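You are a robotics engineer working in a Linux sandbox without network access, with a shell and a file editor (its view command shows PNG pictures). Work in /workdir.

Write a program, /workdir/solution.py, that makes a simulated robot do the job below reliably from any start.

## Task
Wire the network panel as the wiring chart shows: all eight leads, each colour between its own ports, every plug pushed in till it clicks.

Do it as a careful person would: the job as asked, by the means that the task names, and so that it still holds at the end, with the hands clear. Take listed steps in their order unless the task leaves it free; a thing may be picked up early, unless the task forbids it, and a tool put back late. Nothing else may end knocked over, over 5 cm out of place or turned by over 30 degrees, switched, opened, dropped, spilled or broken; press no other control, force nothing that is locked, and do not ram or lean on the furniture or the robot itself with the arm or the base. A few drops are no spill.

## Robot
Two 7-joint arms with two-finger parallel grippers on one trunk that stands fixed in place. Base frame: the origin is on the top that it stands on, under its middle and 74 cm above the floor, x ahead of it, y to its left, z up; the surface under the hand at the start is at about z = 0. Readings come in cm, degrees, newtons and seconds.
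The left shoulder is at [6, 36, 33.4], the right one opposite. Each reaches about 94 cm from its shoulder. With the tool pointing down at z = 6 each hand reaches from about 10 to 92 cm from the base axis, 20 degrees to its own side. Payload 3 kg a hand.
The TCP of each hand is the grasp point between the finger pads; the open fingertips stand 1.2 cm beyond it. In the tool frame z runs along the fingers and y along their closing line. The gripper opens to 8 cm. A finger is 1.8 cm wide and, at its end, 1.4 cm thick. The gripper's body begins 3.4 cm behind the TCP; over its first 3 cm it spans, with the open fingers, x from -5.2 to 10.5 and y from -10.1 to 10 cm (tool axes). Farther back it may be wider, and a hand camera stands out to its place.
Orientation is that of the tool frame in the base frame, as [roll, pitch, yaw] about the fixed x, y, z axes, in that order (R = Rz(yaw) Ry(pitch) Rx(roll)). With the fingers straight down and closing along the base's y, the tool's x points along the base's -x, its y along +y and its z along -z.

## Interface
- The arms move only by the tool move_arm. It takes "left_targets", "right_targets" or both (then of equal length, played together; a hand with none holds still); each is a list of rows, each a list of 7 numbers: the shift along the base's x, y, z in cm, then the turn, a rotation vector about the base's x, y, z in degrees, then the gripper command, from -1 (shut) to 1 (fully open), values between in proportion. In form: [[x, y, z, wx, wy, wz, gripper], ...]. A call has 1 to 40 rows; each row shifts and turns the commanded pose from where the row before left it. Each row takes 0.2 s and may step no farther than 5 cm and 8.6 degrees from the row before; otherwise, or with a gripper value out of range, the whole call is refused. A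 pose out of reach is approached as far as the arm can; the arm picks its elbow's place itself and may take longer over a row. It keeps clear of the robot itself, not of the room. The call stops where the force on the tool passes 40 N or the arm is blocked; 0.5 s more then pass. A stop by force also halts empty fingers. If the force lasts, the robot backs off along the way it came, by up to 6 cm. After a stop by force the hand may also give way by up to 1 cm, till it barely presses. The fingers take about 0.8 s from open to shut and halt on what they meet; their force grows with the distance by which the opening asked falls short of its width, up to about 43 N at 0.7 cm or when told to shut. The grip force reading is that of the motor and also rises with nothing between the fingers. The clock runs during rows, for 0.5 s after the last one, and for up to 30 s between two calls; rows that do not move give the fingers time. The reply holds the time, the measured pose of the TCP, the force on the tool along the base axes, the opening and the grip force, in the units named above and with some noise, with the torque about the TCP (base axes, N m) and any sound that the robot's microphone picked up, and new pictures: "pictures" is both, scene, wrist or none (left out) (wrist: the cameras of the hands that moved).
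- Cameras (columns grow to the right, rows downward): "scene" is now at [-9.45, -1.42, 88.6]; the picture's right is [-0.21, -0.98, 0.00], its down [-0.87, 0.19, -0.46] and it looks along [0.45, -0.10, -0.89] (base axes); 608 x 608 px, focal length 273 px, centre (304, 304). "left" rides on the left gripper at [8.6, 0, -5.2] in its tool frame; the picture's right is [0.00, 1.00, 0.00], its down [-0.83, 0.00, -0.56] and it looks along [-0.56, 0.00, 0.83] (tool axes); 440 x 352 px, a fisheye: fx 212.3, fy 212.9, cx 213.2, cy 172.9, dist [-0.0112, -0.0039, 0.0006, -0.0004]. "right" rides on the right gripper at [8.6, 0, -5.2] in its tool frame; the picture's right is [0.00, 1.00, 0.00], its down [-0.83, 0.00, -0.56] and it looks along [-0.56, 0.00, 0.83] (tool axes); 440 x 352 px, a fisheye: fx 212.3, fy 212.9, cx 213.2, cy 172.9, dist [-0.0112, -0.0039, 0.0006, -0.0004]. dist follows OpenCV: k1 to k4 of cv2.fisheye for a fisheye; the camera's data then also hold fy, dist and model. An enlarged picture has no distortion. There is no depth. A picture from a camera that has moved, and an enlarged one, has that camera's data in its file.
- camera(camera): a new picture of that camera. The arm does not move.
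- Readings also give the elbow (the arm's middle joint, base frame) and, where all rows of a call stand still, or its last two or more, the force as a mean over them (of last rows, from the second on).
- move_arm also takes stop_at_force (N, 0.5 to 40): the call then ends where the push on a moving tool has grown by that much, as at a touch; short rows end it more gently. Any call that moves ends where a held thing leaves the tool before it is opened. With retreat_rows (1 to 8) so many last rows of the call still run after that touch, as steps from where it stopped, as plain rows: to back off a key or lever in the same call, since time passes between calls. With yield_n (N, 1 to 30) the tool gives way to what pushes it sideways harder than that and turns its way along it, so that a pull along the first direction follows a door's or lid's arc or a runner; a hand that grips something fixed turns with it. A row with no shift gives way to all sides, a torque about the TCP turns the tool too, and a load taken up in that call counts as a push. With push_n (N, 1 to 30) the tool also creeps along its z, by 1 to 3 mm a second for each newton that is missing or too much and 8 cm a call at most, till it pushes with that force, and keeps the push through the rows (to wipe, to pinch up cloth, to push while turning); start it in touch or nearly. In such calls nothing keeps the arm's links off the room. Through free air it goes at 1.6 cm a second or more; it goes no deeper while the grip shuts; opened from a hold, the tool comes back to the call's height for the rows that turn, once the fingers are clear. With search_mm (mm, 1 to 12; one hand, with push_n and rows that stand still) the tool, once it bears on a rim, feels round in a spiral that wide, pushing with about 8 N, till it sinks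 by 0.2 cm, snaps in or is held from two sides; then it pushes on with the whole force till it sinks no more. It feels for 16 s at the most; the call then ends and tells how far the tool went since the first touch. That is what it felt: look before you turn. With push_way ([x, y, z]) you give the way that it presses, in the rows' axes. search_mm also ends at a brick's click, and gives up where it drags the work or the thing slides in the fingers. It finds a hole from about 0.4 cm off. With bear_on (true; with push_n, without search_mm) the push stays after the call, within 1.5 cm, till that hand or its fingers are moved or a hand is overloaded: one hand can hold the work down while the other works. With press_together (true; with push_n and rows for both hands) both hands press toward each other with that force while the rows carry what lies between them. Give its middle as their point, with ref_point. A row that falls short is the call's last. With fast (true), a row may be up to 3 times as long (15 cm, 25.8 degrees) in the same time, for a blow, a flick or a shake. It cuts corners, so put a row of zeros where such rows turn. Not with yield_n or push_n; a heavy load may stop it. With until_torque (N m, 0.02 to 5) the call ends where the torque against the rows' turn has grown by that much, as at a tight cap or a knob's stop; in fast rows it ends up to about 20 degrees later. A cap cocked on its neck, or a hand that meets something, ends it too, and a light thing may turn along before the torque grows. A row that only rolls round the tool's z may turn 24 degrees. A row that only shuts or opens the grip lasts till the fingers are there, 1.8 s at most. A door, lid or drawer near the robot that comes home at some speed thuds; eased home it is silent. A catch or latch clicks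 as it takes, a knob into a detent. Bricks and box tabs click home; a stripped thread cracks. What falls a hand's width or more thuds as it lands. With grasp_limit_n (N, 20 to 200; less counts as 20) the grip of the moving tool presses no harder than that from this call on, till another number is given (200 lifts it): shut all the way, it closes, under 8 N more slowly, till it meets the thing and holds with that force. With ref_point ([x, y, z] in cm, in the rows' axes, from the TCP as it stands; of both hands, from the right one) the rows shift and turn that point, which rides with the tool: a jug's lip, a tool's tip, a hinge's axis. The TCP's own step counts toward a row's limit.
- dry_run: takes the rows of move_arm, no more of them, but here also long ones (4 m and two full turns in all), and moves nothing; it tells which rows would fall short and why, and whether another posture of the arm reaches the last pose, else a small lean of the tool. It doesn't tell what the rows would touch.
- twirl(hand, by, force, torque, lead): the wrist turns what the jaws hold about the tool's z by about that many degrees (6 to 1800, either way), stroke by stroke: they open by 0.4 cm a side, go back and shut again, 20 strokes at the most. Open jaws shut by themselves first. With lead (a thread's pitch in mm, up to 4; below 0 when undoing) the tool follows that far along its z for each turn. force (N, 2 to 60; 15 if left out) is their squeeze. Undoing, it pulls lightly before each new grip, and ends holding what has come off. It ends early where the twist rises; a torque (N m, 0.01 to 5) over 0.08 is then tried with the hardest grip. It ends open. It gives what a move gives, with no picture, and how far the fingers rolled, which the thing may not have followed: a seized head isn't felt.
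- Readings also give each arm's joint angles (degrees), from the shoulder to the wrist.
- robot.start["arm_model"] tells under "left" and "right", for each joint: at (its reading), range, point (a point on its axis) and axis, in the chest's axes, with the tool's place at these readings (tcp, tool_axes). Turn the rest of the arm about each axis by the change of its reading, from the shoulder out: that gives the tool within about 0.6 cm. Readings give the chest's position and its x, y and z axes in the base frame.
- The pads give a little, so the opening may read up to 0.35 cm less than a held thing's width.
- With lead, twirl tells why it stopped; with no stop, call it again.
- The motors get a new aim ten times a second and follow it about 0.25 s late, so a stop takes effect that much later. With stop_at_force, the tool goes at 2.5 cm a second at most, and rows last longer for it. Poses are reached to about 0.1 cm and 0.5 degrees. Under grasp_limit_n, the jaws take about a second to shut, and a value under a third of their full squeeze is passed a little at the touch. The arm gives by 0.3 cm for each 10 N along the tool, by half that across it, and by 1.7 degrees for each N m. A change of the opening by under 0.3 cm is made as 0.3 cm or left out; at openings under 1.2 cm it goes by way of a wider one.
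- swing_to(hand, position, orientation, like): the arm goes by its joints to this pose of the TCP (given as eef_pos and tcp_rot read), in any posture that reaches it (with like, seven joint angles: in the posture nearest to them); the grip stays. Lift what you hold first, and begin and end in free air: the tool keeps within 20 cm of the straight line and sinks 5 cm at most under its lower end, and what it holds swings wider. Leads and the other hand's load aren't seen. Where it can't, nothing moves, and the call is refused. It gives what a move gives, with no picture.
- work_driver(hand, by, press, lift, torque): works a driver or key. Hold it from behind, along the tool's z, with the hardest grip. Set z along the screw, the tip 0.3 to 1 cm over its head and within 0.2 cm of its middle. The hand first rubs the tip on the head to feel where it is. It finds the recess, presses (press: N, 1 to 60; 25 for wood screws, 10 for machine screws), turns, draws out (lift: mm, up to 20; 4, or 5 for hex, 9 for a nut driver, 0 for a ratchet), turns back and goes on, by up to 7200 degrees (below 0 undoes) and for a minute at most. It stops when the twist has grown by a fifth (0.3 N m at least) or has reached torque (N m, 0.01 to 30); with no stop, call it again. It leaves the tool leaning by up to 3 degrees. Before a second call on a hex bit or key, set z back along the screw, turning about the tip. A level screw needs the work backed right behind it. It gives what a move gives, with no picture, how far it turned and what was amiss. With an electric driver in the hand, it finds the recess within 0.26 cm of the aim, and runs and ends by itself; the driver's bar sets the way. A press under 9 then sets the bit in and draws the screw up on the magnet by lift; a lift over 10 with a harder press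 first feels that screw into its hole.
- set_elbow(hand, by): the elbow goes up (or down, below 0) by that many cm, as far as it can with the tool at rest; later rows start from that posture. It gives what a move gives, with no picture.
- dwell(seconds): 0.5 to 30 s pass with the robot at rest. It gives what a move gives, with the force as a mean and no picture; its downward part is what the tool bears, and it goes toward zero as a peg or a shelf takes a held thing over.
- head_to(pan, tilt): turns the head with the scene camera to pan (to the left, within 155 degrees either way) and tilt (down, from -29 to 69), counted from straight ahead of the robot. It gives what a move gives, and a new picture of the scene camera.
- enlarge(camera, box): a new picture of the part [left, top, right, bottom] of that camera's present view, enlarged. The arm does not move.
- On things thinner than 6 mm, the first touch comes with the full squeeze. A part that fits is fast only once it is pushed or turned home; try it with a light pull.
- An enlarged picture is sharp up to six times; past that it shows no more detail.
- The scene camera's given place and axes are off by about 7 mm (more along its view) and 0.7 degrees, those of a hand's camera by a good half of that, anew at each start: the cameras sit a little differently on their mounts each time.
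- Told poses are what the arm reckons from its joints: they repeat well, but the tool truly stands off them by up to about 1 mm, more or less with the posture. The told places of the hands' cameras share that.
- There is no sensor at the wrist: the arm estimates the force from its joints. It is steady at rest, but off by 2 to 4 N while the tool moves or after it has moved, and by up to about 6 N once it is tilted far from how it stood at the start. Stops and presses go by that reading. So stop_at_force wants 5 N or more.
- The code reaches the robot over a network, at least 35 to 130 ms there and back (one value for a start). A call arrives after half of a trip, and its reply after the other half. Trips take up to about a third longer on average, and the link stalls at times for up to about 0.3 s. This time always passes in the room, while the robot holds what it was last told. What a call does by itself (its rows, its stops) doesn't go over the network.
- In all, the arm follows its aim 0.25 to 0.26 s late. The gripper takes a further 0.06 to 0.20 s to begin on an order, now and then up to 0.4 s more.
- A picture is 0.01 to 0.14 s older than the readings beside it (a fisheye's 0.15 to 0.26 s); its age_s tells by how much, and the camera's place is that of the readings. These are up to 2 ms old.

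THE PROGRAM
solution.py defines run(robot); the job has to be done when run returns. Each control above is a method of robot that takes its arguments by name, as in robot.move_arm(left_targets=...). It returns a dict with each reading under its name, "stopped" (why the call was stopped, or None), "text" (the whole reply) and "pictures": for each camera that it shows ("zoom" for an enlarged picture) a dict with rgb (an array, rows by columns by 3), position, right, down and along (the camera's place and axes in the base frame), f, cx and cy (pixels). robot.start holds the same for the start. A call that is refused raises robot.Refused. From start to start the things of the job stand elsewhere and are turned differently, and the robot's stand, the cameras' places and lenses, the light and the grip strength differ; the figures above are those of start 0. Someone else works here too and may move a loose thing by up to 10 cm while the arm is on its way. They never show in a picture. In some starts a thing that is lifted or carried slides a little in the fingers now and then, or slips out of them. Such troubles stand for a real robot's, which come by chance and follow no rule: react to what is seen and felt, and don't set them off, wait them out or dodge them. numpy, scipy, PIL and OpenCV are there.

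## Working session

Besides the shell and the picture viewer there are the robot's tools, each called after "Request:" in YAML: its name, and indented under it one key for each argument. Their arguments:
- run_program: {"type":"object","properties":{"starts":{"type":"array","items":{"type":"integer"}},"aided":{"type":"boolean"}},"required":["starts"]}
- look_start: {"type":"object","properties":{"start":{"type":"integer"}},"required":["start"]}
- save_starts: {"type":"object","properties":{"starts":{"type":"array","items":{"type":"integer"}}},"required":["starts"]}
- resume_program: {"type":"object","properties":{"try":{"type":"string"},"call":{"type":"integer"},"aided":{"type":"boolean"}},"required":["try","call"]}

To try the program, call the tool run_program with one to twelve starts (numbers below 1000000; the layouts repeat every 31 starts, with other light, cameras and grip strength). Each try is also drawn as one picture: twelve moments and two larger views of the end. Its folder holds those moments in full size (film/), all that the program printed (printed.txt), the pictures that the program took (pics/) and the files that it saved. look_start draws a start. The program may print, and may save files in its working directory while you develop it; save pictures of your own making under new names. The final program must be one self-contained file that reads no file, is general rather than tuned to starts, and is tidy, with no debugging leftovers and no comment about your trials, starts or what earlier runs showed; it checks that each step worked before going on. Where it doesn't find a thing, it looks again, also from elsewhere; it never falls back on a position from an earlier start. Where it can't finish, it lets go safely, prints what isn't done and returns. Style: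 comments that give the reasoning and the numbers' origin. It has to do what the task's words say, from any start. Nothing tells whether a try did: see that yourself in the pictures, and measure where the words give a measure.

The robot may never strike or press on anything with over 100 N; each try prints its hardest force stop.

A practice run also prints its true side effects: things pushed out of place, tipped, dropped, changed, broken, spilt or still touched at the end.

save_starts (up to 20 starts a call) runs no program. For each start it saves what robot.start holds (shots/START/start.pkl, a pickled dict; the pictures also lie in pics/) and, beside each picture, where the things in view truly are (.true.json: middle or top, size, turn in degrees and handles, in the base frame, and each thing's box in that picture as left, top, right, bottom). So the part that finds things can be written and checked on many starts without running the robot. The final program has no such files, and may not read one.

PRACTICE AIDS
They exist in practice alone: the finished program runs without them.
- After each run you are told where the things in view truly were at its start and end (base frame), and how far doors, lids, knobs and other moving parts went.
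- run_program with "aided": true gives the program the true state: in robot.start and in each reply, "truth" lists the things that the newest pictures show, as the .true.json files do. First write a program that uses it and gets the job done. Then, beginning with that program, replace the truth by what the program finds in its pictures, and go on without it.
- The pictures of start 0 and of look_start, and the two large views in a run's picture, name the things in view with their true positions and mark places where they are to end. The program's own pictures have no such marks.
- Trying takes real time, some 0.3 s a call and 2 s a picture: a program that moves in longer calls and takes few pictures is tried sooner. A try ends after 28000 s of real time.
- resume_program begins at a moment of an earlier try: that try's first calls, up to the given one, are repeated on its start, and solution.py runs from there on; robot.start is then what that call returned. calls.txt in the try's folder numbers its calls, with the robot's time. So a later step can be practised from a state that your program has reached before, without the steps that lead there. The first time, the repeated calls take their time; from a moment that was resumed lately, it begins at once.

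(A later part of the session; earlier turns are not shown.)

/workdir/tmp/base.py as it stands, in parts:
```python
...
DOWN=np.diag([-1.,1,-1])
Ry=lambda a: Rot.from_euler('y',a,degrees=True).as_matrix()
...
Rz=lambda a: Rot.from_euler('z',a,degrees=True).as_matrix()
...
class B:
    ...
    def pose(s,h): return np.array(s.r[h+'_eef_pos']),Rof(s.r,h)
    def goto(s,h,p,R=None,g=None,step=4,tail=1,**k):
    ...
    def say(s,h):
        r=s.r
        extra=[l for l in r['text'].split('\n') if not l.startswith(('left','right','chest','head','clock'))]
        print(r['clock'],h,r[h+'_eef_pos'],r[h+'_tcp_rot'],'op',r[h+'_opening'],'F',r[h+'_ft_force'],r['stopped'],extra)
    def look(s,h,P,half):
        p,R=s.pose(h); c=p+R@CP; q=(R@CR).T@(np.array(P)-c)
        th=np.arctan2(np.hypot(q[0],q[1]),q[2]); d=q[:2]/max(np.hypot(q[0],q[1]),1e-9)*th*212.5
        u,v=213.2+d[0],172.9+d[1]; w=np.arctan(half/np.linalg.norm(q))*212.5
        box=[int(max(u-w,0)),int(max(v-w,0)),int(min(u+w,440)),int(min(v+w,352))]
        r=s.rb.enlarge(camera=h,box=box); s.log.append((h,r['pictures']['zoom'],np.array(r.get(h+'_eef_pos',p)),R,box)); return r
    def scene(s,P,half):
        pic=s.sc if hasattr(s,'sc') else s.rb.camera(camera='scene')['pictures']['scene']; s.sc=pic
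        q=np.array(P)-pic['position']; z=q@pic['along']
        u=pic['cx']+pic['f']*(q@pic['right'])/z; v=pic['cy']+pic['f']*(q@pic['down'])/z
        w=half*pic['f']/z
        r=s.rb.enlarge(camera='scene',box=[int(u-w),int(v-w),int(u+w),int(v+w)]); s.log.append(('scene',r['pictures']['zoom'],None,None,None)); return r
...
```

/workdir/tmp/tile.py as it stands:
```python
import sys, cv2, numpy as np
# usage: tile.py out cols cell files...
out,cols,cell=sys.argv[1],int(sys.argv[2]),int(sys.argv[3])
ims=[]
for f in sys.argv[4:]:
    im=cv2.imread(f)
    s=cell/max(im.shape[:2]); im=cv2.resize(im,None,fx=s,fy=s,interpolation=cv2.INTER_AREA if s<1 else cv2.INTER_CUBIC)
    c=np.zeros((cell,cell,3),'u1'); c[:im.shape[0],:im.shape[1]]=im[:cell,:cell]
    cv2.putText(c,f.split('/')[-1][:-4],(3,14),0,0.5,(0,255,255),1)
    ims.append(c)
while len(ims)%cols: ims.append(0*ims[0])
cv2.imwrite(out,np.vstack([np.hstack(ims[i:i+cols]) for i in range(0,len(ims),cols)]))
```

View /workdir/tmp/a.png

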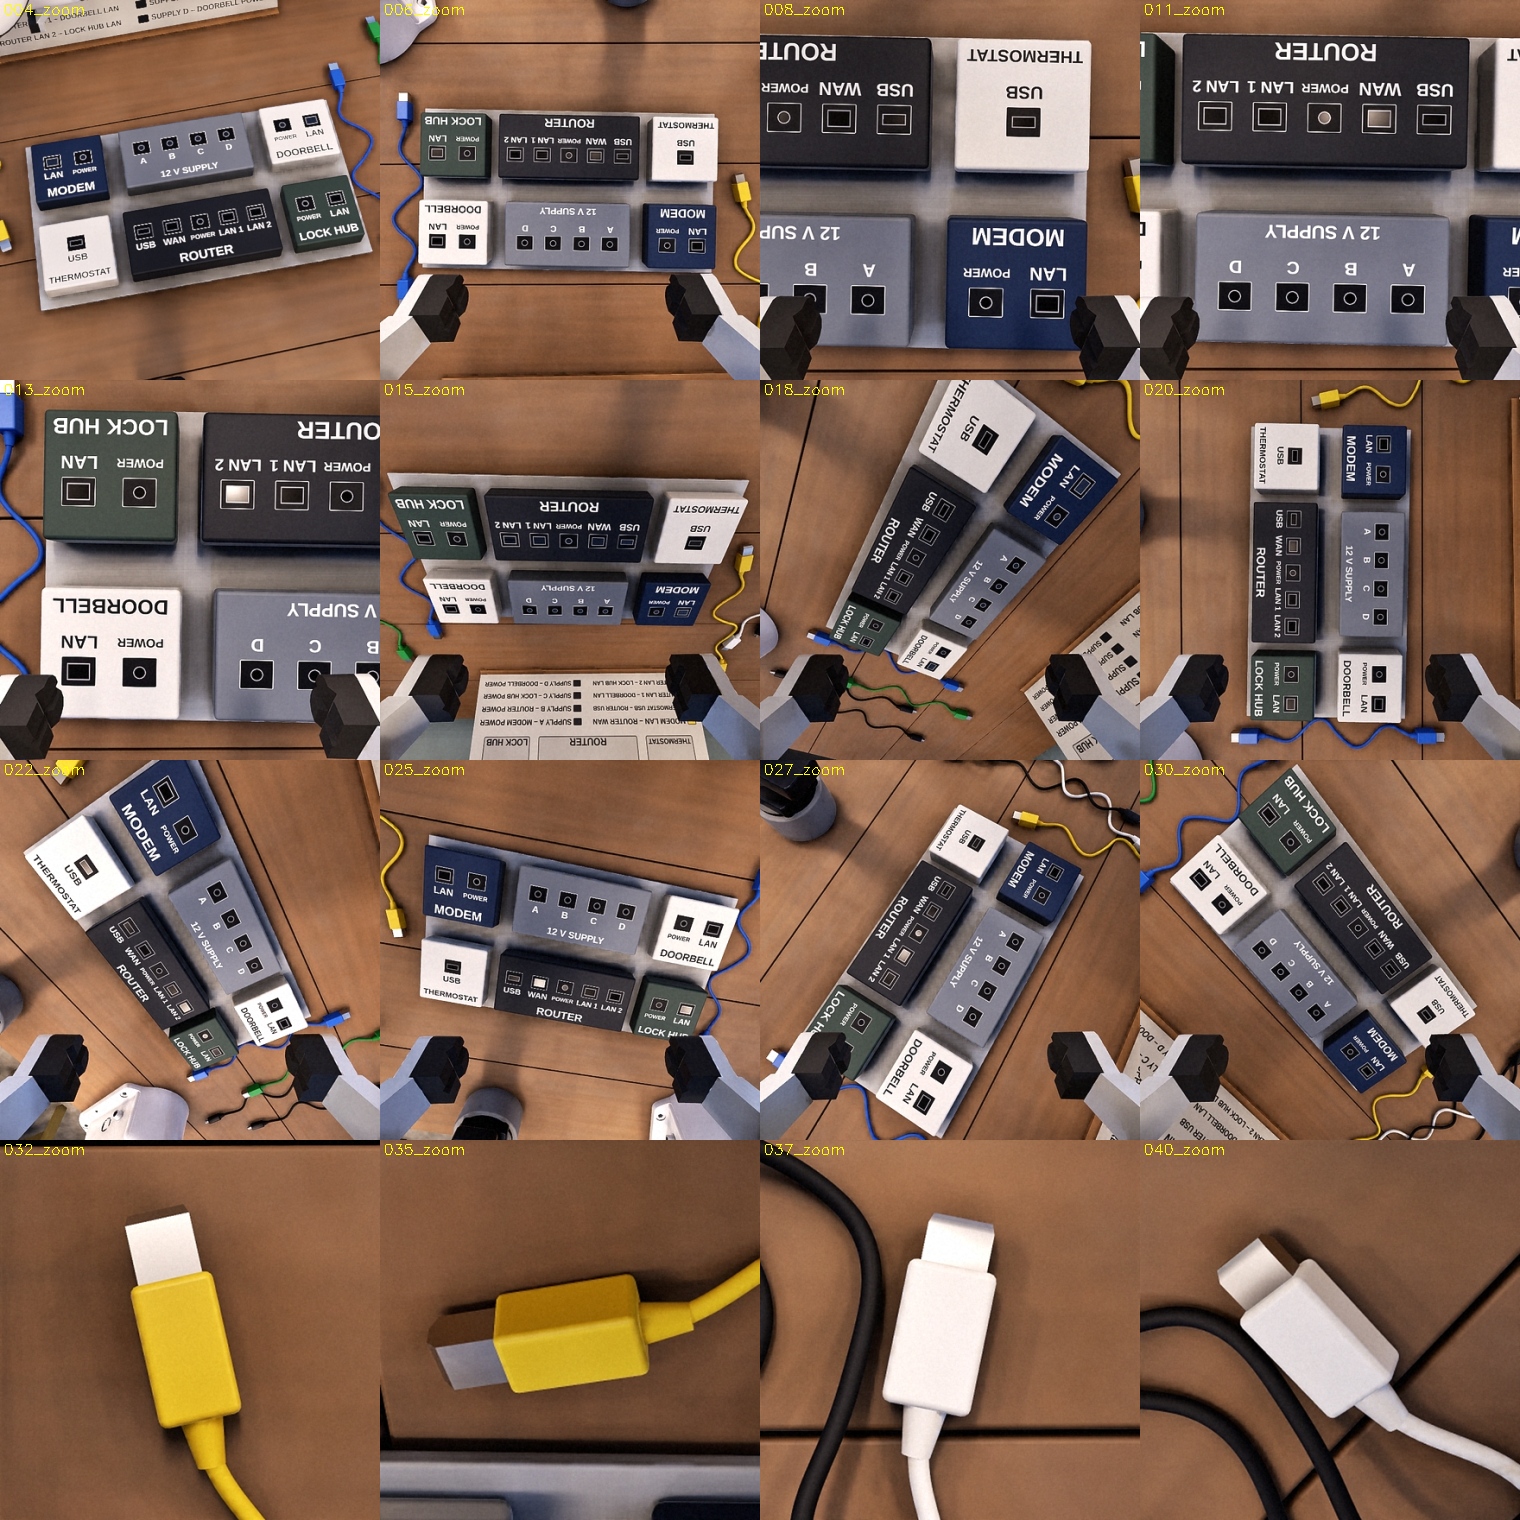

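View /workdir/runs/006_start0/film.png

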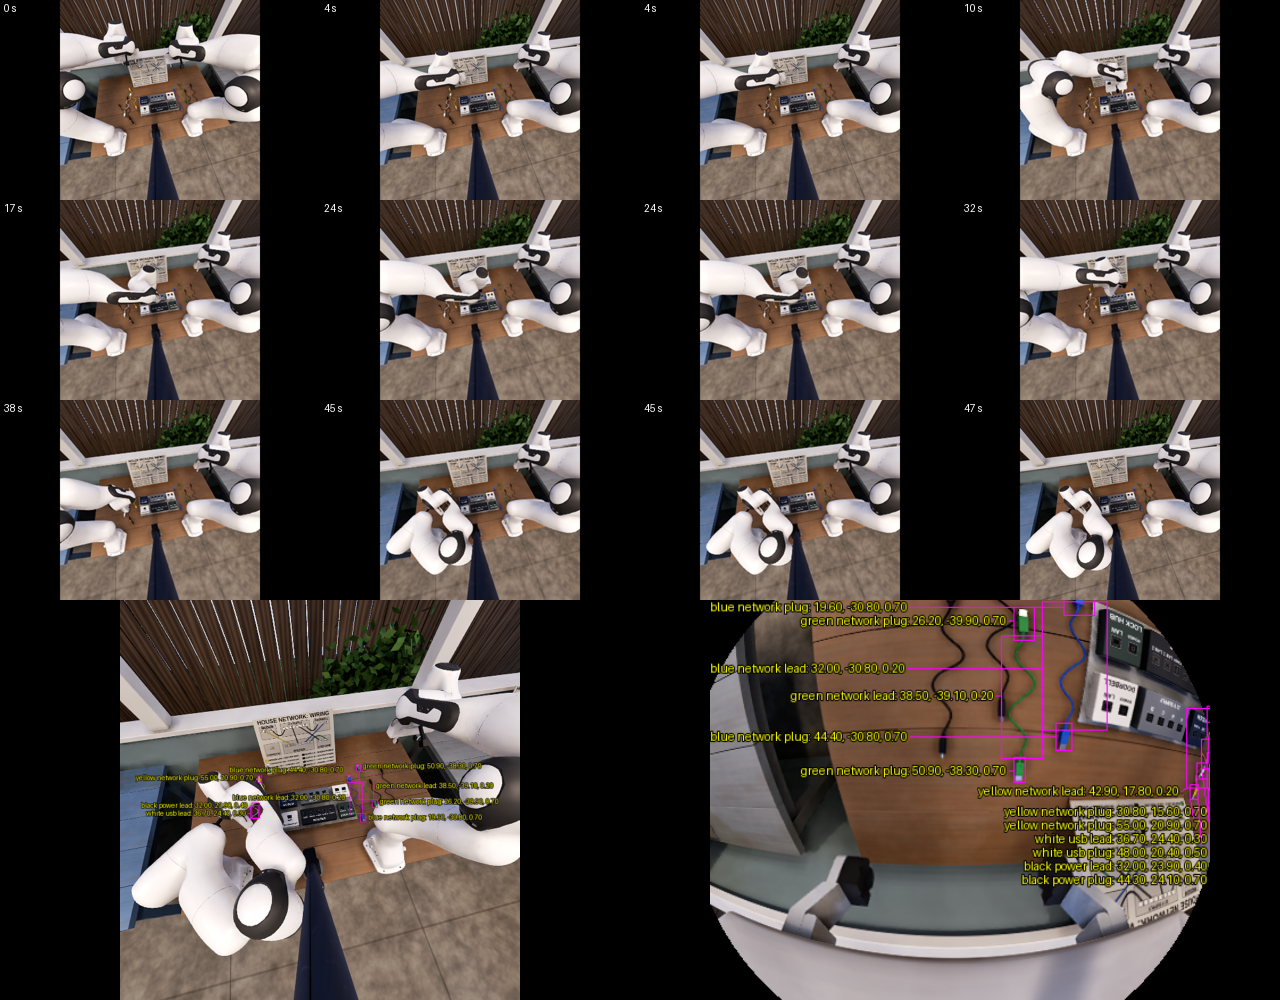

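```bash
cd /workdir; cat > tmp/geo.py <<'E'
import pickle,numpy as np,cv2
def proj(pic,P):
    q=P-pic['position']; z=q@pic['along']
    return np.stack([pic['cx']+pic['f']*(q@pic['right'])/z, pic['cy']+pic['f']*(q@pic['down'])/z],-1)
def rect(pic,x0,x1,y0,y1,z,S):
    xs=x1-np.arange(int((x1-x0)*S))/S; ys=y1-np.arange(int((y1-y0)*S))/S
    X,Y=np.meshgrid(xs,ys,indexing='ij'); uv=proj(pic,np.stack([X,Y,0*X+z],-1)).astype('f4')
    return cv2.remap(pic['rgb'],uv[...,0],uv[...,1],cv2.INTER_CUBIC)
def grid(im,x1,y1,S,step=1):
    im=im[...,::-1].copy(); o=im.copy()
    for k in range(-70,90,step):
        r=int(round((x1-k)*S)); c=int(round((y1-k)*S))
        cv2.line(o,(0,r),(o.shape[1],r),(255,255,0),1); cv2.line(o,(c,0),(c,o.shape[0]),(255,255,0),1)
    im=cv2.addWeighted(im,.7,o,.3,0)
    for k in range(-70,90,step):
        r=int(round((x1-k)*S)); c=int(round((y1-k)*S))
        cv2.putText(im,str(k),(0,r-2),0,.4,(0,255,255),1); cv2.putText(im,str(k),(c+2,12),0,.4,(0,255,255),1)
    return im
E
python3 - <<'E'
import sys; sys.path.insert(0,'tmp')
from geo import *
log=pickle.load(open('runs/006_start0/log.pkl','rb'))
a=grid(rect(log[1][1],19,44,-30,14,3,32),44,14,32,2)
b=grid(rect(log[3][1],26,31,-14,1,3,94)[:,:a.shape[1]],31,1,94)
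cv2.imwrite('tmp/a.png',np.vstack([a,b]))
print(log[1][1]['age_s'],log[1][1]['position'],log[1][2],log[1][4],log[1][1]['f'])
E
```

```text
0.218 [30.91 -7.95 35.  ] [35.11 -8.03 25.86] [89, 49, 336, 296] 284.3
```

View /workdir/tmp/a.png

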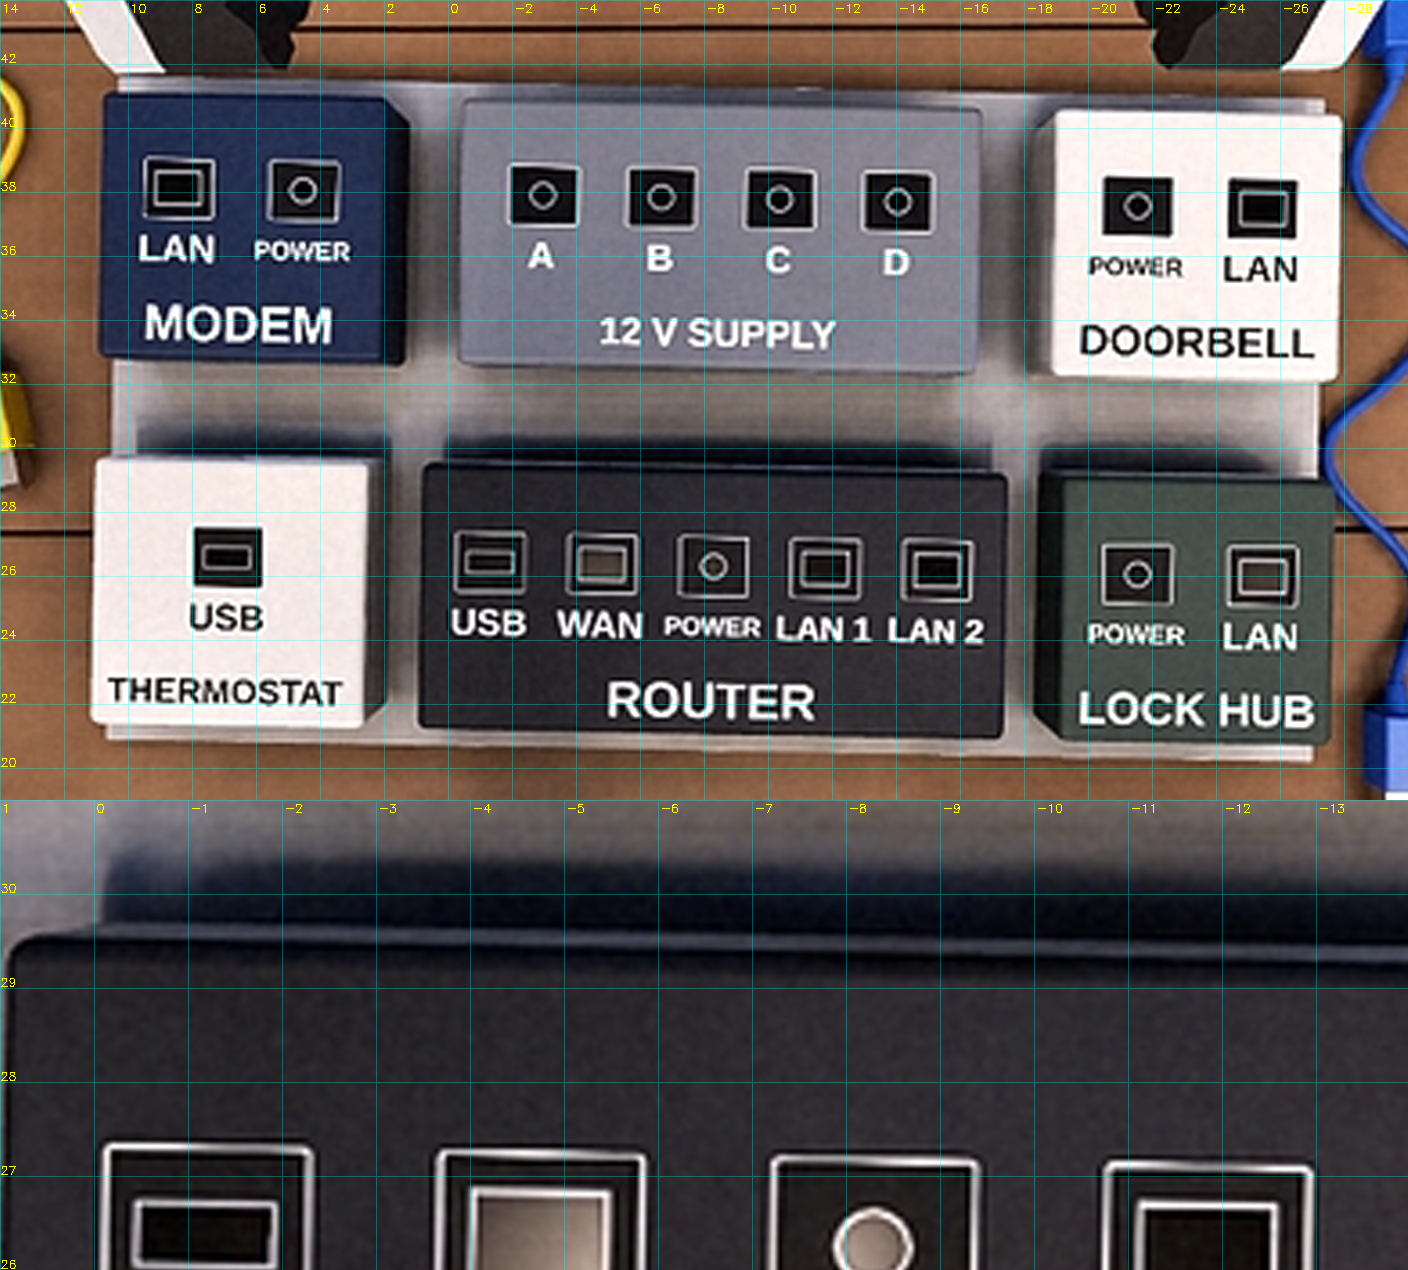

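```bash
cd /workdir; cat > tmp/ba.py <<'E'
import sys; sys.path.insert(0,'tmp')
from geo import *
from scipy.optimize import least_squares
from scipy.spatial.transform import Rotation as Rot
log=pickle.load(open('runs/006_start0/log.pkl','rb'))
ports=dict(mL=(38.1,8.45,'L'),mP=(38.05,4.55,'P'),A=(37.9,-2.95,'P'),B=(37.85,-6.65,'P'),C=(37.8,-10.35,'P'),D=(37.7,-14.05,'P'),dP=(37.55,-21.55,'P'),dL=(37.5,-25.45,'L'),
 tU=(26.6,6.9,'U'),rU=(26.4,-1.3,'U'),rW=(26.35,-4.8,'L'),rP=(26.3,-8.3,'P'),r1=(26.25,-11.8,'L'),r2=(26.2,-15.3,'L'),lP=(26.05,-21.55,'P'),lL=(26.0,-25.45,'L'))
names=list(ports); X=np.array([[*ports[k][:2],3.] for k in names])
S=25
def templ(k):
    g=(np.arange(-30,31))/S; a,b=np.meshgrid(g,g,indexing='ij')
    box=lambda w,h: np.maximum(abs(b)-w/2,abs(a)-h/2)
    o=box(2.1,1.8); i={'L':box(1.4,1.05),'U':box(1.45,.68),'P':np.hypot(a,b)-.38}[k]
    T=np.exp(-(o/.07)**2)+np.exp(-(i/.07)**2); M=(o<.06)&(i>-.06)
    return T.astype('f4'),M.astype('f4')
def cam(e,v):
    h,pic,p,R,_=e
    dR=R@Rot.from_rotvec(np.radians(v[3:6])).as_matrix()@R.T
    q=dict(pic); q['position']=pic['position']+R@v[:3]
    for k in('right','down','along'): q[k]=dR@pic[k]
    return q
v=np.zeros(6); E=log[1:12]
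for it in range(4):
    obs=[]
    for i,e in enumerate(E):
        c=cam(e,v); g=cv2.cvtColor(c['rgb'],cv2.COLOR_RGB2GRAY).astype('f4')
        for j,k in enumerate(names):
            m=30+(25 if it==0 else 10); t=np.arange(-m,m+1)/S; a,b=np.meshgrid(t,t,indexing='ij')
            P=X[j]+np.stack([a,b,0*a],-1)@Rot.from_euler('z',-1,degrees=True).as_matrix().T; uv=proj(c,P).astype('f4')
            if uv.min()<0 or uv.max()>=g.shape[0]: continue
            pa=cv2.remap(g,uv[...,0],uv[...,1],cv2.INTER_CUBIC)
            T,M=templ(ports[k][2]); r=np.nan_to_num(cv2.matchTemplate(pa,T,cv2.TM_CCOEFF_NORMED,mask=M))
            y,x=np.unravel_index(r.argmax(),r.shape)
            if r.max()<.6 or min(x,y)==0 or max(x,y)==r.shape[0]-1: continue
            sub=lambda l,c,r:.5*(l-r)/(l-2*c+r)
            yy=y+sub(*r[y-1:y+2,x])+30; xx=x+sub(*r[y,x-1:x+2])+30
            w=np.array([cv2.getRectSubPix(uv[...,q].copy(),(1,1),(xx,yy))[0,0] for q in(0,1)])
            obs.append((i,j,w,r.max()))
    def res(z):
        cs=[cam(e,z[:6]) for e in E]; Y=z[6:].reshape(-1,3)
        return np.concatenate([(proj(cs[i],Y[j])-w)/cs[i]['f']*np.linalg.norm(Y[j]-cs[i]['position']) for i,j,w,_ in obs])
    s=least_squares(res,np.r_[v,X.ravel()],loss='soft_l1',f_scale=.1); v=s.x[:6]; X=s.x[6:].reshape(-1,3)
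    print(len(obs),np.mean([o[3] for o in obs]),v.round(3),np.sqrt(np.mean(s.fun**2)))
r=s.fun.reshape(-1,2)
for i in range(len(E)):
    m=[o[0]==i for o in obs]; print(i,sum(m),r[m].mean(0).round(3),r[m].std(0).round(3))
c=X.mean(0); d=X[0]-X[7]+X[8]-X[15]; a=np.arctan2(-d[0],d[1]); print(c,np.degrees(a))
L=(X-X[11])@Rot.from_euler('z',a).as_matrix()
for k,l,x in zip(names,L,X): print(k,l.round(2),x.round(2))
pickle.dump((v,X,names),open('tmp/ba0.pkl','wb'))
E
python3 tmp/ba.py
```

```text
144 0.8421301 [-0.178  0.193  0.486 -0.08  -0.062  0.048] 0.01499491688448288
152 0.83358335 [-0.181  0.197  0.497 -0.076 -0.066  0.054] 0.01508845049449801
152 0.8333909 [-0.181  0.197  0.497 -0.077 -0.067  0.054] 0.015084749885858362
152 0.8333437 [-0.181  0.197  0.497 -0.077 -0.067  0.054] 0.015087393291966197
0 16 [-0.03   0.003] [0.007 0.008]
1 7 [ 0.009 -0.01 ] [0.007 0.007]
2 9 [-0.025 -0.001] [0.008 0.005]
3 9 [-0.003 -0.006] [0.013 0.007]
4 16 [0.01  0.008] [0.007 0.009]
5 16 [-0.002 -0.003] [0.005 0.011]
6 16 [-0.006  0.003] [0.007 0.009]
7 16 [-0.004 -0.002] [0.009 0.007]
8 16 [-0.004 -0.01 ] [0.007 0.005]
9 15 [0.022 0.006] [0.012 0.008]
10 16 [0.029 0.003] [0.012 0.006]
[31.91856781 -9.12400539  3.36616443] -1.1791880570795197
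mL [11.18 16.46  0.03] [37.87  8.15  3.39]
mP [1.118e+01 1.267e+01 1.000e-02] [37.79  4.36  3.36]
A [11.18  5.39  0.  ] [37.64 -2.92  3.36]
B [11.18  1.8   0.02] [37.56 -6.51  3.38]
C [ 1.118e+01 -1.810e+00 -1.000e-02] [ 37.49 -10.11   3.35]
D [11.19 -5.4  -0.02] [ 37.42 -13.71   3.34]
dP [ 11.19 -12.7   -0.  ] [ 37.27 -21.01   3.35]
dL [ 1.118e+01 -1.649e+01  1.000e-02] [ 37.19 -24.8    3.37]
tU [1.000e-02 1.477e+01 2.000e-02] [26.66  6.69  3.38]
rU [0.   6.79 0.02] [26.49 -1.29  3.38]
rW [0.   3.39 0.01] [26.42 -4.69  3.37]
rP [0. 0. 0.] [26.35 -8.08  3.36]
r1 [-0.   -3.4   0.01] [ 26.27 -11.47   3.36]
r2 [-0.  -6.8  0. ] [ 26.2  -14.87   3.36]
lP [  0.   -12.89   0.03] [ 26.08 -20.96   3.38]
lL [ 1.000e-02 -1.668e+01  3.000e-02] [ 26.01 -24.75   3.39]
```

```bash
cd /workdir
cat > tmp/pl.py <<'E'
import sys; sys.path.insert(0,'tmp')
from geo import *
from scipy.spatial.transform import Rotation as Rot
log=pickle.load(open('runs/006_start0/log.pkl','rb'))
v,X,_=pickle.load(open('tmp/ba0.pkl','rb'))
def cam(e,v):
    h,pic,p,R,_=e
    dR=R@Rot.from_rotvec(np.radians(v[3:6])).as_matrix()@R.T
    q=dict(pic); q['position']=pic['position']+R@v[:3]
    for k in('right','down','along'): q[k]=dR@pic[k]
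    return q
def local(pic,c,yaw,z,S=100,L=3.4,W=1.6):
    a=np.arange(-L,L,1/S); b=np.arange(-W,W,1/S); Bq,A=np.meshgrid(b,a,indexing='ij')
    t=np.array([np.cos(np.radians(yaw)),np.sin(np.radians(yaw)),0]); n=np.cross([0,0,1],t)
    P=np.array([c[0],c[1],z])+A[...,None]*t+Bq[...,None]*n; uv=proj(pic,P).astype('f4')
    im=cv2.remap(pic['rgb'],uv[...,0],uv[...,1],cv2.INTER_CUBIC)[...,::-1].copy(); o=im.copy()
    for k in np.arange(-3,3.1,.5):
        cv2.line(o,(int((k+L)*S),0),(int((k+L)*S),999),(255,255,0) if k else (0,0,255),1); cv2.line(o,(0,int((k+W)*S)),(999,int((k+W)*S)),(255,255,0) if k else (0,0,255),1)
    return cv2.addWeighted(im,.6,o,.4,0)
old=pickle.load(open('runs/006_start0/log.pkl','rb'))
import json
from PIL import Image
j=json.load(open('runs/003_start0/pics/015_zoom.json')); j={k:np.array(x) for k,x in j.items()}; j['rgb']=np.array(Image.open('runs/003_start0/pics/015_zoom.png').convert('RGB'))
R=Rot.from_euler('xyz',[-179.5,-33.9,179.7],degrees=True).as_matrix()
pw=cam(('left',j,None,R,None),v)
rows=[np.hstack([local(cam(log[12],v),(30.8,15.6),192,1.3),local(cam(log[12],v),(30.8,15.6),192,1.05)]),
 np.hstack([local(cam(log[14],v),(25.2,27.8),168,1.0),local(cam(log[14],v),(25.2,27.8),168,.72)]),
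 np.hstack([local(pw,(44.3,24.1),-1,.7),local(cam(log[13],v),(30.8,15.6),192,1.05)])]
cv2.imwrite('tmp/a.png',np.vstack(rows))
E
python3 tmp/pl.py
python3 - <<'E'
import sys; sys.path.insert(0,'/workdir/tmp')
import json,numpy as np
# chart corners from two scene/wrist views
def ray(f,u,v):
    j=json.load(open(f)); d=np.array(j['along'])+np.array(j['right'])*(u-j['cx'])/j['f']+np.array(j['down'])*(v-j['cy'])/j['f']; return np.array(j['position']),d/np.linalg.norm(d)
f='/workdir/runs/003_start0/pics/001_zoom.json'
o,d=ray(f,108,531); BL=o-d*o[2]/d[2]; o,d=ray(f,558,451); BR=o-d*o[2]/d[2]; print(BL,BR,np.linalg.norm(BL-BR))
import cv2
j=json.load(open('/workdir/shots/0/pics/000_left.json'))
def fray(u,v):
    x=np.array([(u-j['cx'])/j['f'],(v-j['cy'])/j['fy']]); th=np.linalg.norm(x); d=np.array(j['along'])*np.cos(th)+(np.array(j['right'])*x[0]+np.array(j['down'])*x[1])/th*np.sin(th); return np.array(j['position']),d
def tri(a,b):
    A=sum(np.eye(3)-np.outer(d,d) for o,d in(a,b)); return np.linalg.solve(A,sum((np.eye(3)-np.outer(d,d))@o for o,d in(a,b)))
print('TL',tri(fray(252,270),ray('/workdir/shots/0/pics/000_scene.json',204,177)))
print('BL',tri(fray(237,86),ray(f,106,522)))
E
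```

```text
[57.23268945 15.93661547  0.        ] [ 5.74467036e+01 -2.60255670e+01 -1.42108547e-14] 41.962728180621326
TL [79.61908593 16.47870033 23.17258167]
BL [56.82092473 15.65946912  1.90333058]
```

View /workdir/tmp/a.png

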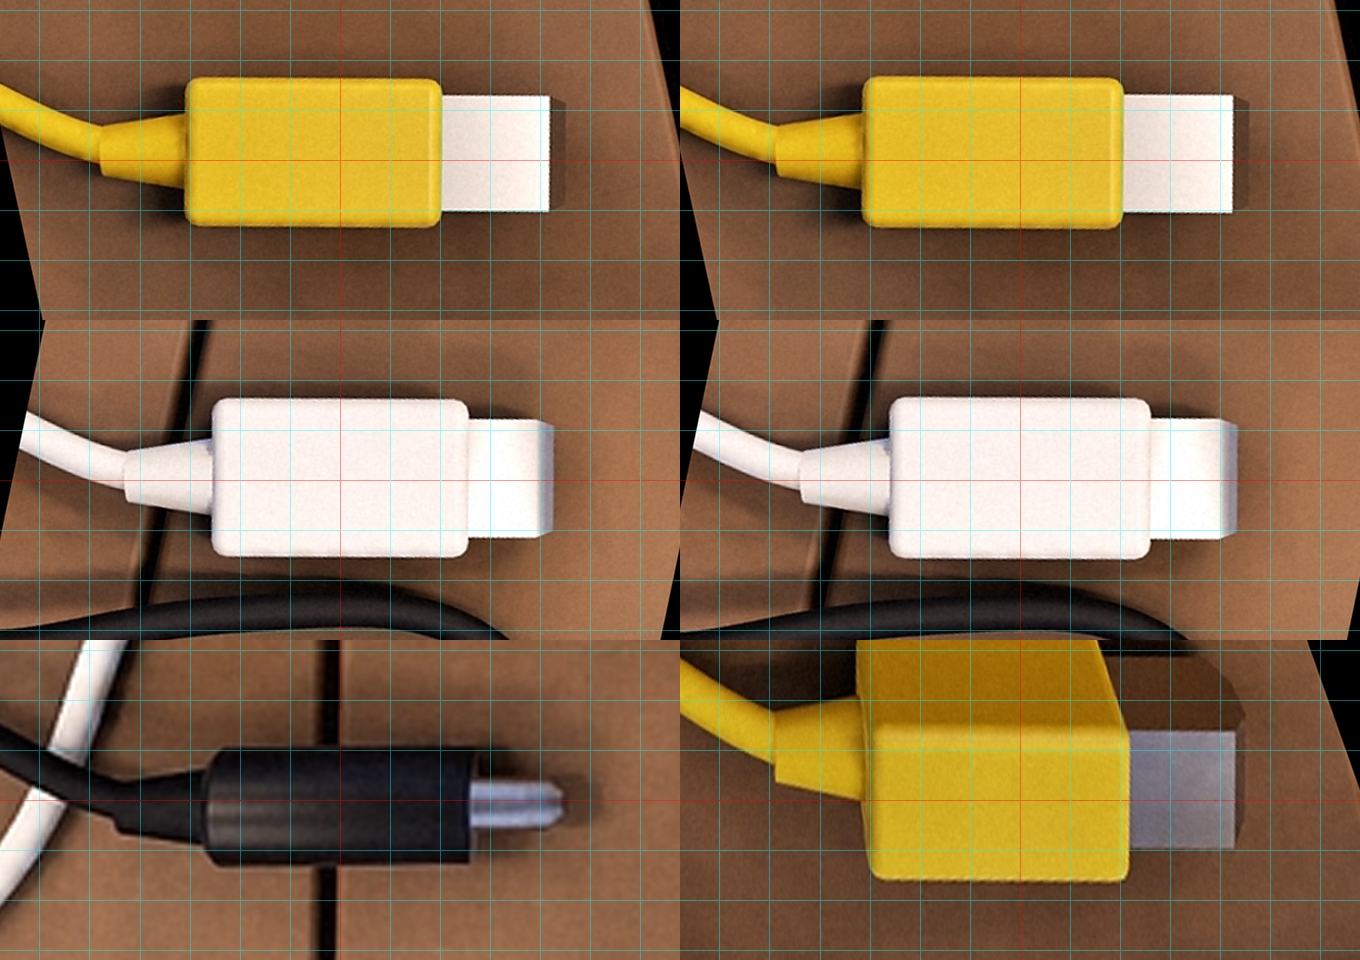

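```bash
cd /workdir
cat >> tmp/base.py <<'E'
def pickR(yaw,th):  # tip heading yaw, tilt th from the vertical, camera over the tip
    return Rz(yaw)@Ry(-th)@Rz(180)@DOWN
def insR(yaw,al):   # hand leans toward heading yaw
    return Rz(yaw)@Ry(al)@Rz(180)@DOWN
PO=np.array([26.35,-8.08,3.4]); PY=-1.18
def port(u,v): return PO+Rz(PY)@np.array([u,v,0])
def _via(s,h,p,R,yaws,**k):
    for y in yaws: s.goto(h,p,Rz(y)@DOWN,tail=0)
    return s.goto(h,p,R,**k)
B.via=_via
def _push(s,h,way,n,rows=8,**k):
    s.r=s.rb.move_arm(**{h+'_targets':[[0]*6+[s.g[h]]]*rows},push_n=n,push_way=list(way),**k); s.say(h); return s.r
B.push=_push
E
cp tmp/base.py solution.py; cat >> solution.py <<'E'
def run(robot):
    b=B(robot); h='left'
    b.goto('right',[40,-50,32],DOWN)
    b.via(h,[55,38,15],pickR(0,45),[-90,-180],g=-.2)
    for th in (45,52,58):
        b.goto(h,[58,38,3.5],pickR(0,th))
        b.goto(h,[58,38,0.5],step=.2,stop_at_force=5,tail=0)
        b.goto(h,[58,38,5])
    t=Rz(12)@[1,0,0]; front=np.array([55.03,20.9,0])+1.1*t
    P=front-1.7*t+[0,0,1.55]; R=pickR(12,45)
    b.goto(h,P+[0,0,6],R); b.look(h,front,5)
    b.goto(h,P,step=1.5,stop_at_force=8); b.goto(h,P,g=-1,tail=5); b.look(h,front,3)
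    b.goto(h,P+[0,0,10]); b.look(h,front+[0,0,10],3); b.scene([42,14,5],22)
    Q=port(11.2,16.5)+Rz(PY)@np.array([0.9,0,1.7]); R=insR(PY,45)
    b.goto(h,Q+[3,6,9],R); b.scene([38,14,5],22)
    b.goto(h,Q+[0,0,4],R,tail=2); b.look(h,Q+[0,0,1],5); b.scene([38,14,5],15)
    b.goto(h,Q+[0,0,1.8],R,tail=2); b.look(h,Q+[0,0,-1],4)
    b.goto(h,Q+[0,0,-.2],R,step=.15,stop_at_force=6,tail=0); b.look(h,Q+[0,0,-1],4)
    b.push(h,[0,0,-1],20); b.look(h,Q+[0,0,-1],4)
    p,_=b.pose(h); b.goto(h,p+[0,0,.3],g=2.1/4-1,tail=3)
    b.goto(h,p-5*R[:,2]); b.goto(h,p-5*R[:,2]+[0,5,20]); b.look(h,Q,25);b.scene([35,14,5],22)
    pickle.dump(b.log,open('log.pkl','wb'))
E
```

```text
(no output)
```

Request:
run_program:
  starts: [0]

```text
start 0: the program ran to its end; ended at 52 s after 38 calls; force stops 0; side effects: none; picture: runs/007_start0/film.png
truly, at the start (base frame, cm): yellow network lead middle [42.9, 17.8, 0.2]; yellow network plug middle [30.8, 15.6, 0.7], turned -78.0 degrees; yellow network plug middle [55.0, 20.9, 0.7], turned -78.0 degrees; white usb lead middle [36.7, 24.4, 0.3]; white usb plug middle [25.2, 27.8, 0.5], turned -102.0 degrees; white usb plug middle [48.0, 20.4, 0.5], turned -109.0 degrees; black power lead middle [32.0, 23.9, 0.4]; black power plug middle [19.6, 22.8, 0.6], turned -83.0 degrees; black power plug middle [44.3, 24.1, 0.7], turned -91.0 degrees; black power lead middle [25.9, 26.0, 0.9]; black power plug middle [15.1, 20.0, 0.6], turned 115.0 degrees; black power plug middle [36.4, 32.6, 0.6], turned 125.0 degrees; blue network lead middle [32.0, -30.8, 0.2]; blue network plug middle [19.6, -30.8, 0.7], turned -90.0 degrees; blue network plug middle [44.4, -30.8, 0.7], turned -90.0 degrees; green network lead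 middle [38.5, -39.1, 0.2]
truly, at the end (base frame, cm): yellow network lead middle [31.2, 7.0, 7.3]; yellow network plug middle [28.2, 13.1, 1.4], turned -104.0 degrees; yellow network plug middle [37.8, 8.1, 4.5], turned -92.0 degrees; white usb lead middle [36.7, 24.4, 0.3]; white usb plug middle [25.2, 27.8, 0.5], turned -102.0 degrees; white usb plug middle [48.0, 20.4, 0.5], turned -109.0 degrees; black power lead middle [32.0, 23.9, 0.4]; black power plug middle [19.6, 22.8, 0.6], turned -83.0 degrees; black power plug middle [44.3, 24.1, 0.7], turned -91.0 degrees; black power lead middle [25.9, 26.0, 0.9]; black power plug middle [15.1, 20.0, 0.6], turned 115.0 degrees; black power plug middle [36.4, 32.6, 0.6], turned 125.0 degrees; blue network lead middle [32.0, -30.8, 0.2]; blue network plug middle [19.6, -30.8, 0.7], turned -90.0 degrees; blue network plug middle [44.4, -30.8, 0.7], turned -90.0 degrees; green network lead middle [38.5, -39.1, 0.2]
2.2, -0.7] None []
13.9 left [57.98, 37.99, 3.38] [179.8, -45.2, 0.0] op 3.22 F [-3.7, -0.8, -2.5] None []
17.1 left [58.01, 38.04, 1.48] [179.8, -45.2, 0.0] op 3.22 F [-1.7, -1.2, -0.6] stopped in row 13 (left hand): the force on the tool changed by as much as was asked; the commanded pose now lies on the row's line, as far along as the tool got ["stopped in row 13 (left hand): the force on the tool changed by as much as was asked; the commanded pose now lies on the row's line, as far along as the tool got"]
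18.1 left [57.97, 37.92, 4.97] [179.8, -45.2, 0.1] op 3.22 F [-3.9, -1.1, -3.6] None []
19.7 left [58.14, 38.1, 3.72] [179.7, -51.2, 0.1] op 3.22 F [-4.3, -2.1, -3.3] None []
20.5 left [58.13, 38.13, 3.71] [179.7, -51.2, 0.1] op 3.22 F [-4.2, -1.9, -3.2] None []
21.5 left [58.0, 37.95, 5.02] [179.6, -51.2, 0.2] op 3.22 F [-3.1, -1.1, -2.8] None []
22.3 left [58.01, 38.05, 4.85] [179.6, -52.0, -0.3] op 3.22 F [-2.7, -2.2, -3.2] None []
25.0 left [58.17, 38.1, 3.45] [179.3, -51.0, -0.1] op 3.22 F [-2.7, -2.9, -1.3] None []
26.0 left [58.0, 37.99, 4.92] [179.3, -51.0, -0.1] op 3.22 F [-2.9, -1.6, -3.0] None []
28.0 left [54.46, 20.76, 7.59] [179.9, -45.0, 11.9] op 3.22 F [-3.1, -2.1, -2.9] None []
31.3 left [54.48, 20.8, 1.54] [179.8, -45.0, 12.0] op 3.22 F [-2.8, -1.8, -3.3] None []
33.6 left [54.48, 20.8, 1.53] [179.8, -45.0, 11.9] op 1.42 F [-3.1, -1.8, -3.1] None []
35.1 left [54.4, 20.77, 11.6] [179.9, -45.0, 11.9] op 1.42 F [-4.7, -2.5, -3.3] None []
38.8 left [41.79, 14.18, 14.11] [-179.9, 45.0, -1.0] op 1.42 F [0.7, 0.2, 0.0] None []
40.5 left [38.77, 8.18, 9.08] [-179.8, 44.9, -1.0] op 1.42 F [0.8, -1.0, -0.4] None []
42.0 left [38.79, 8.16, 6.9] [-179.8, 44.9, -1.0] op 1.42 F [1.7, -1.0, 1.0] None []
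44.2 left [38.7, 8.11, 6.1] [179.5, 45.1, -1.5] op 1.42 F [-1.7, -2.7, 1.7] stopped in row 8 (left hand): the force on the tool changed by as much as was asked; the commanded pose now lies on the row's line, as far along as the tool got ["stopped in row 8 (left hand): the force on the tool changed by as much as was asked; the commanded pose now lies on the row's line, as far along as the tool got"]
46.6 left [38.73, 8.11, 4.99] [179.4, 45.5, -1.6] op 1.42 F [-5.8, 0.3, 14.6] None ['heard: snap']
48.2 left [38.81, 8.14, 4.91] [179.4, 45.1, -1.6] op 2.12 F [0.8, -0.8, 0.8] None []
49.4 left [42.28, 8.04, 8.5] [179.4, 45.1, -1.6] op 2.12 F [1.7, -1.2, -0.3] None []
51.4 left [42.3, 13.05, 28.56] [179.3, 45.1, -1.6] op 2.12 F [0.2, -0.9, -0.3] None []
```

```bash
cd /workdir; P=runs/007_start0/pics; python3 tmp/tile.py tmp/a.png 4 400 $(ls $P/*zoom.png | head -16)
```

```text
(no output)
```

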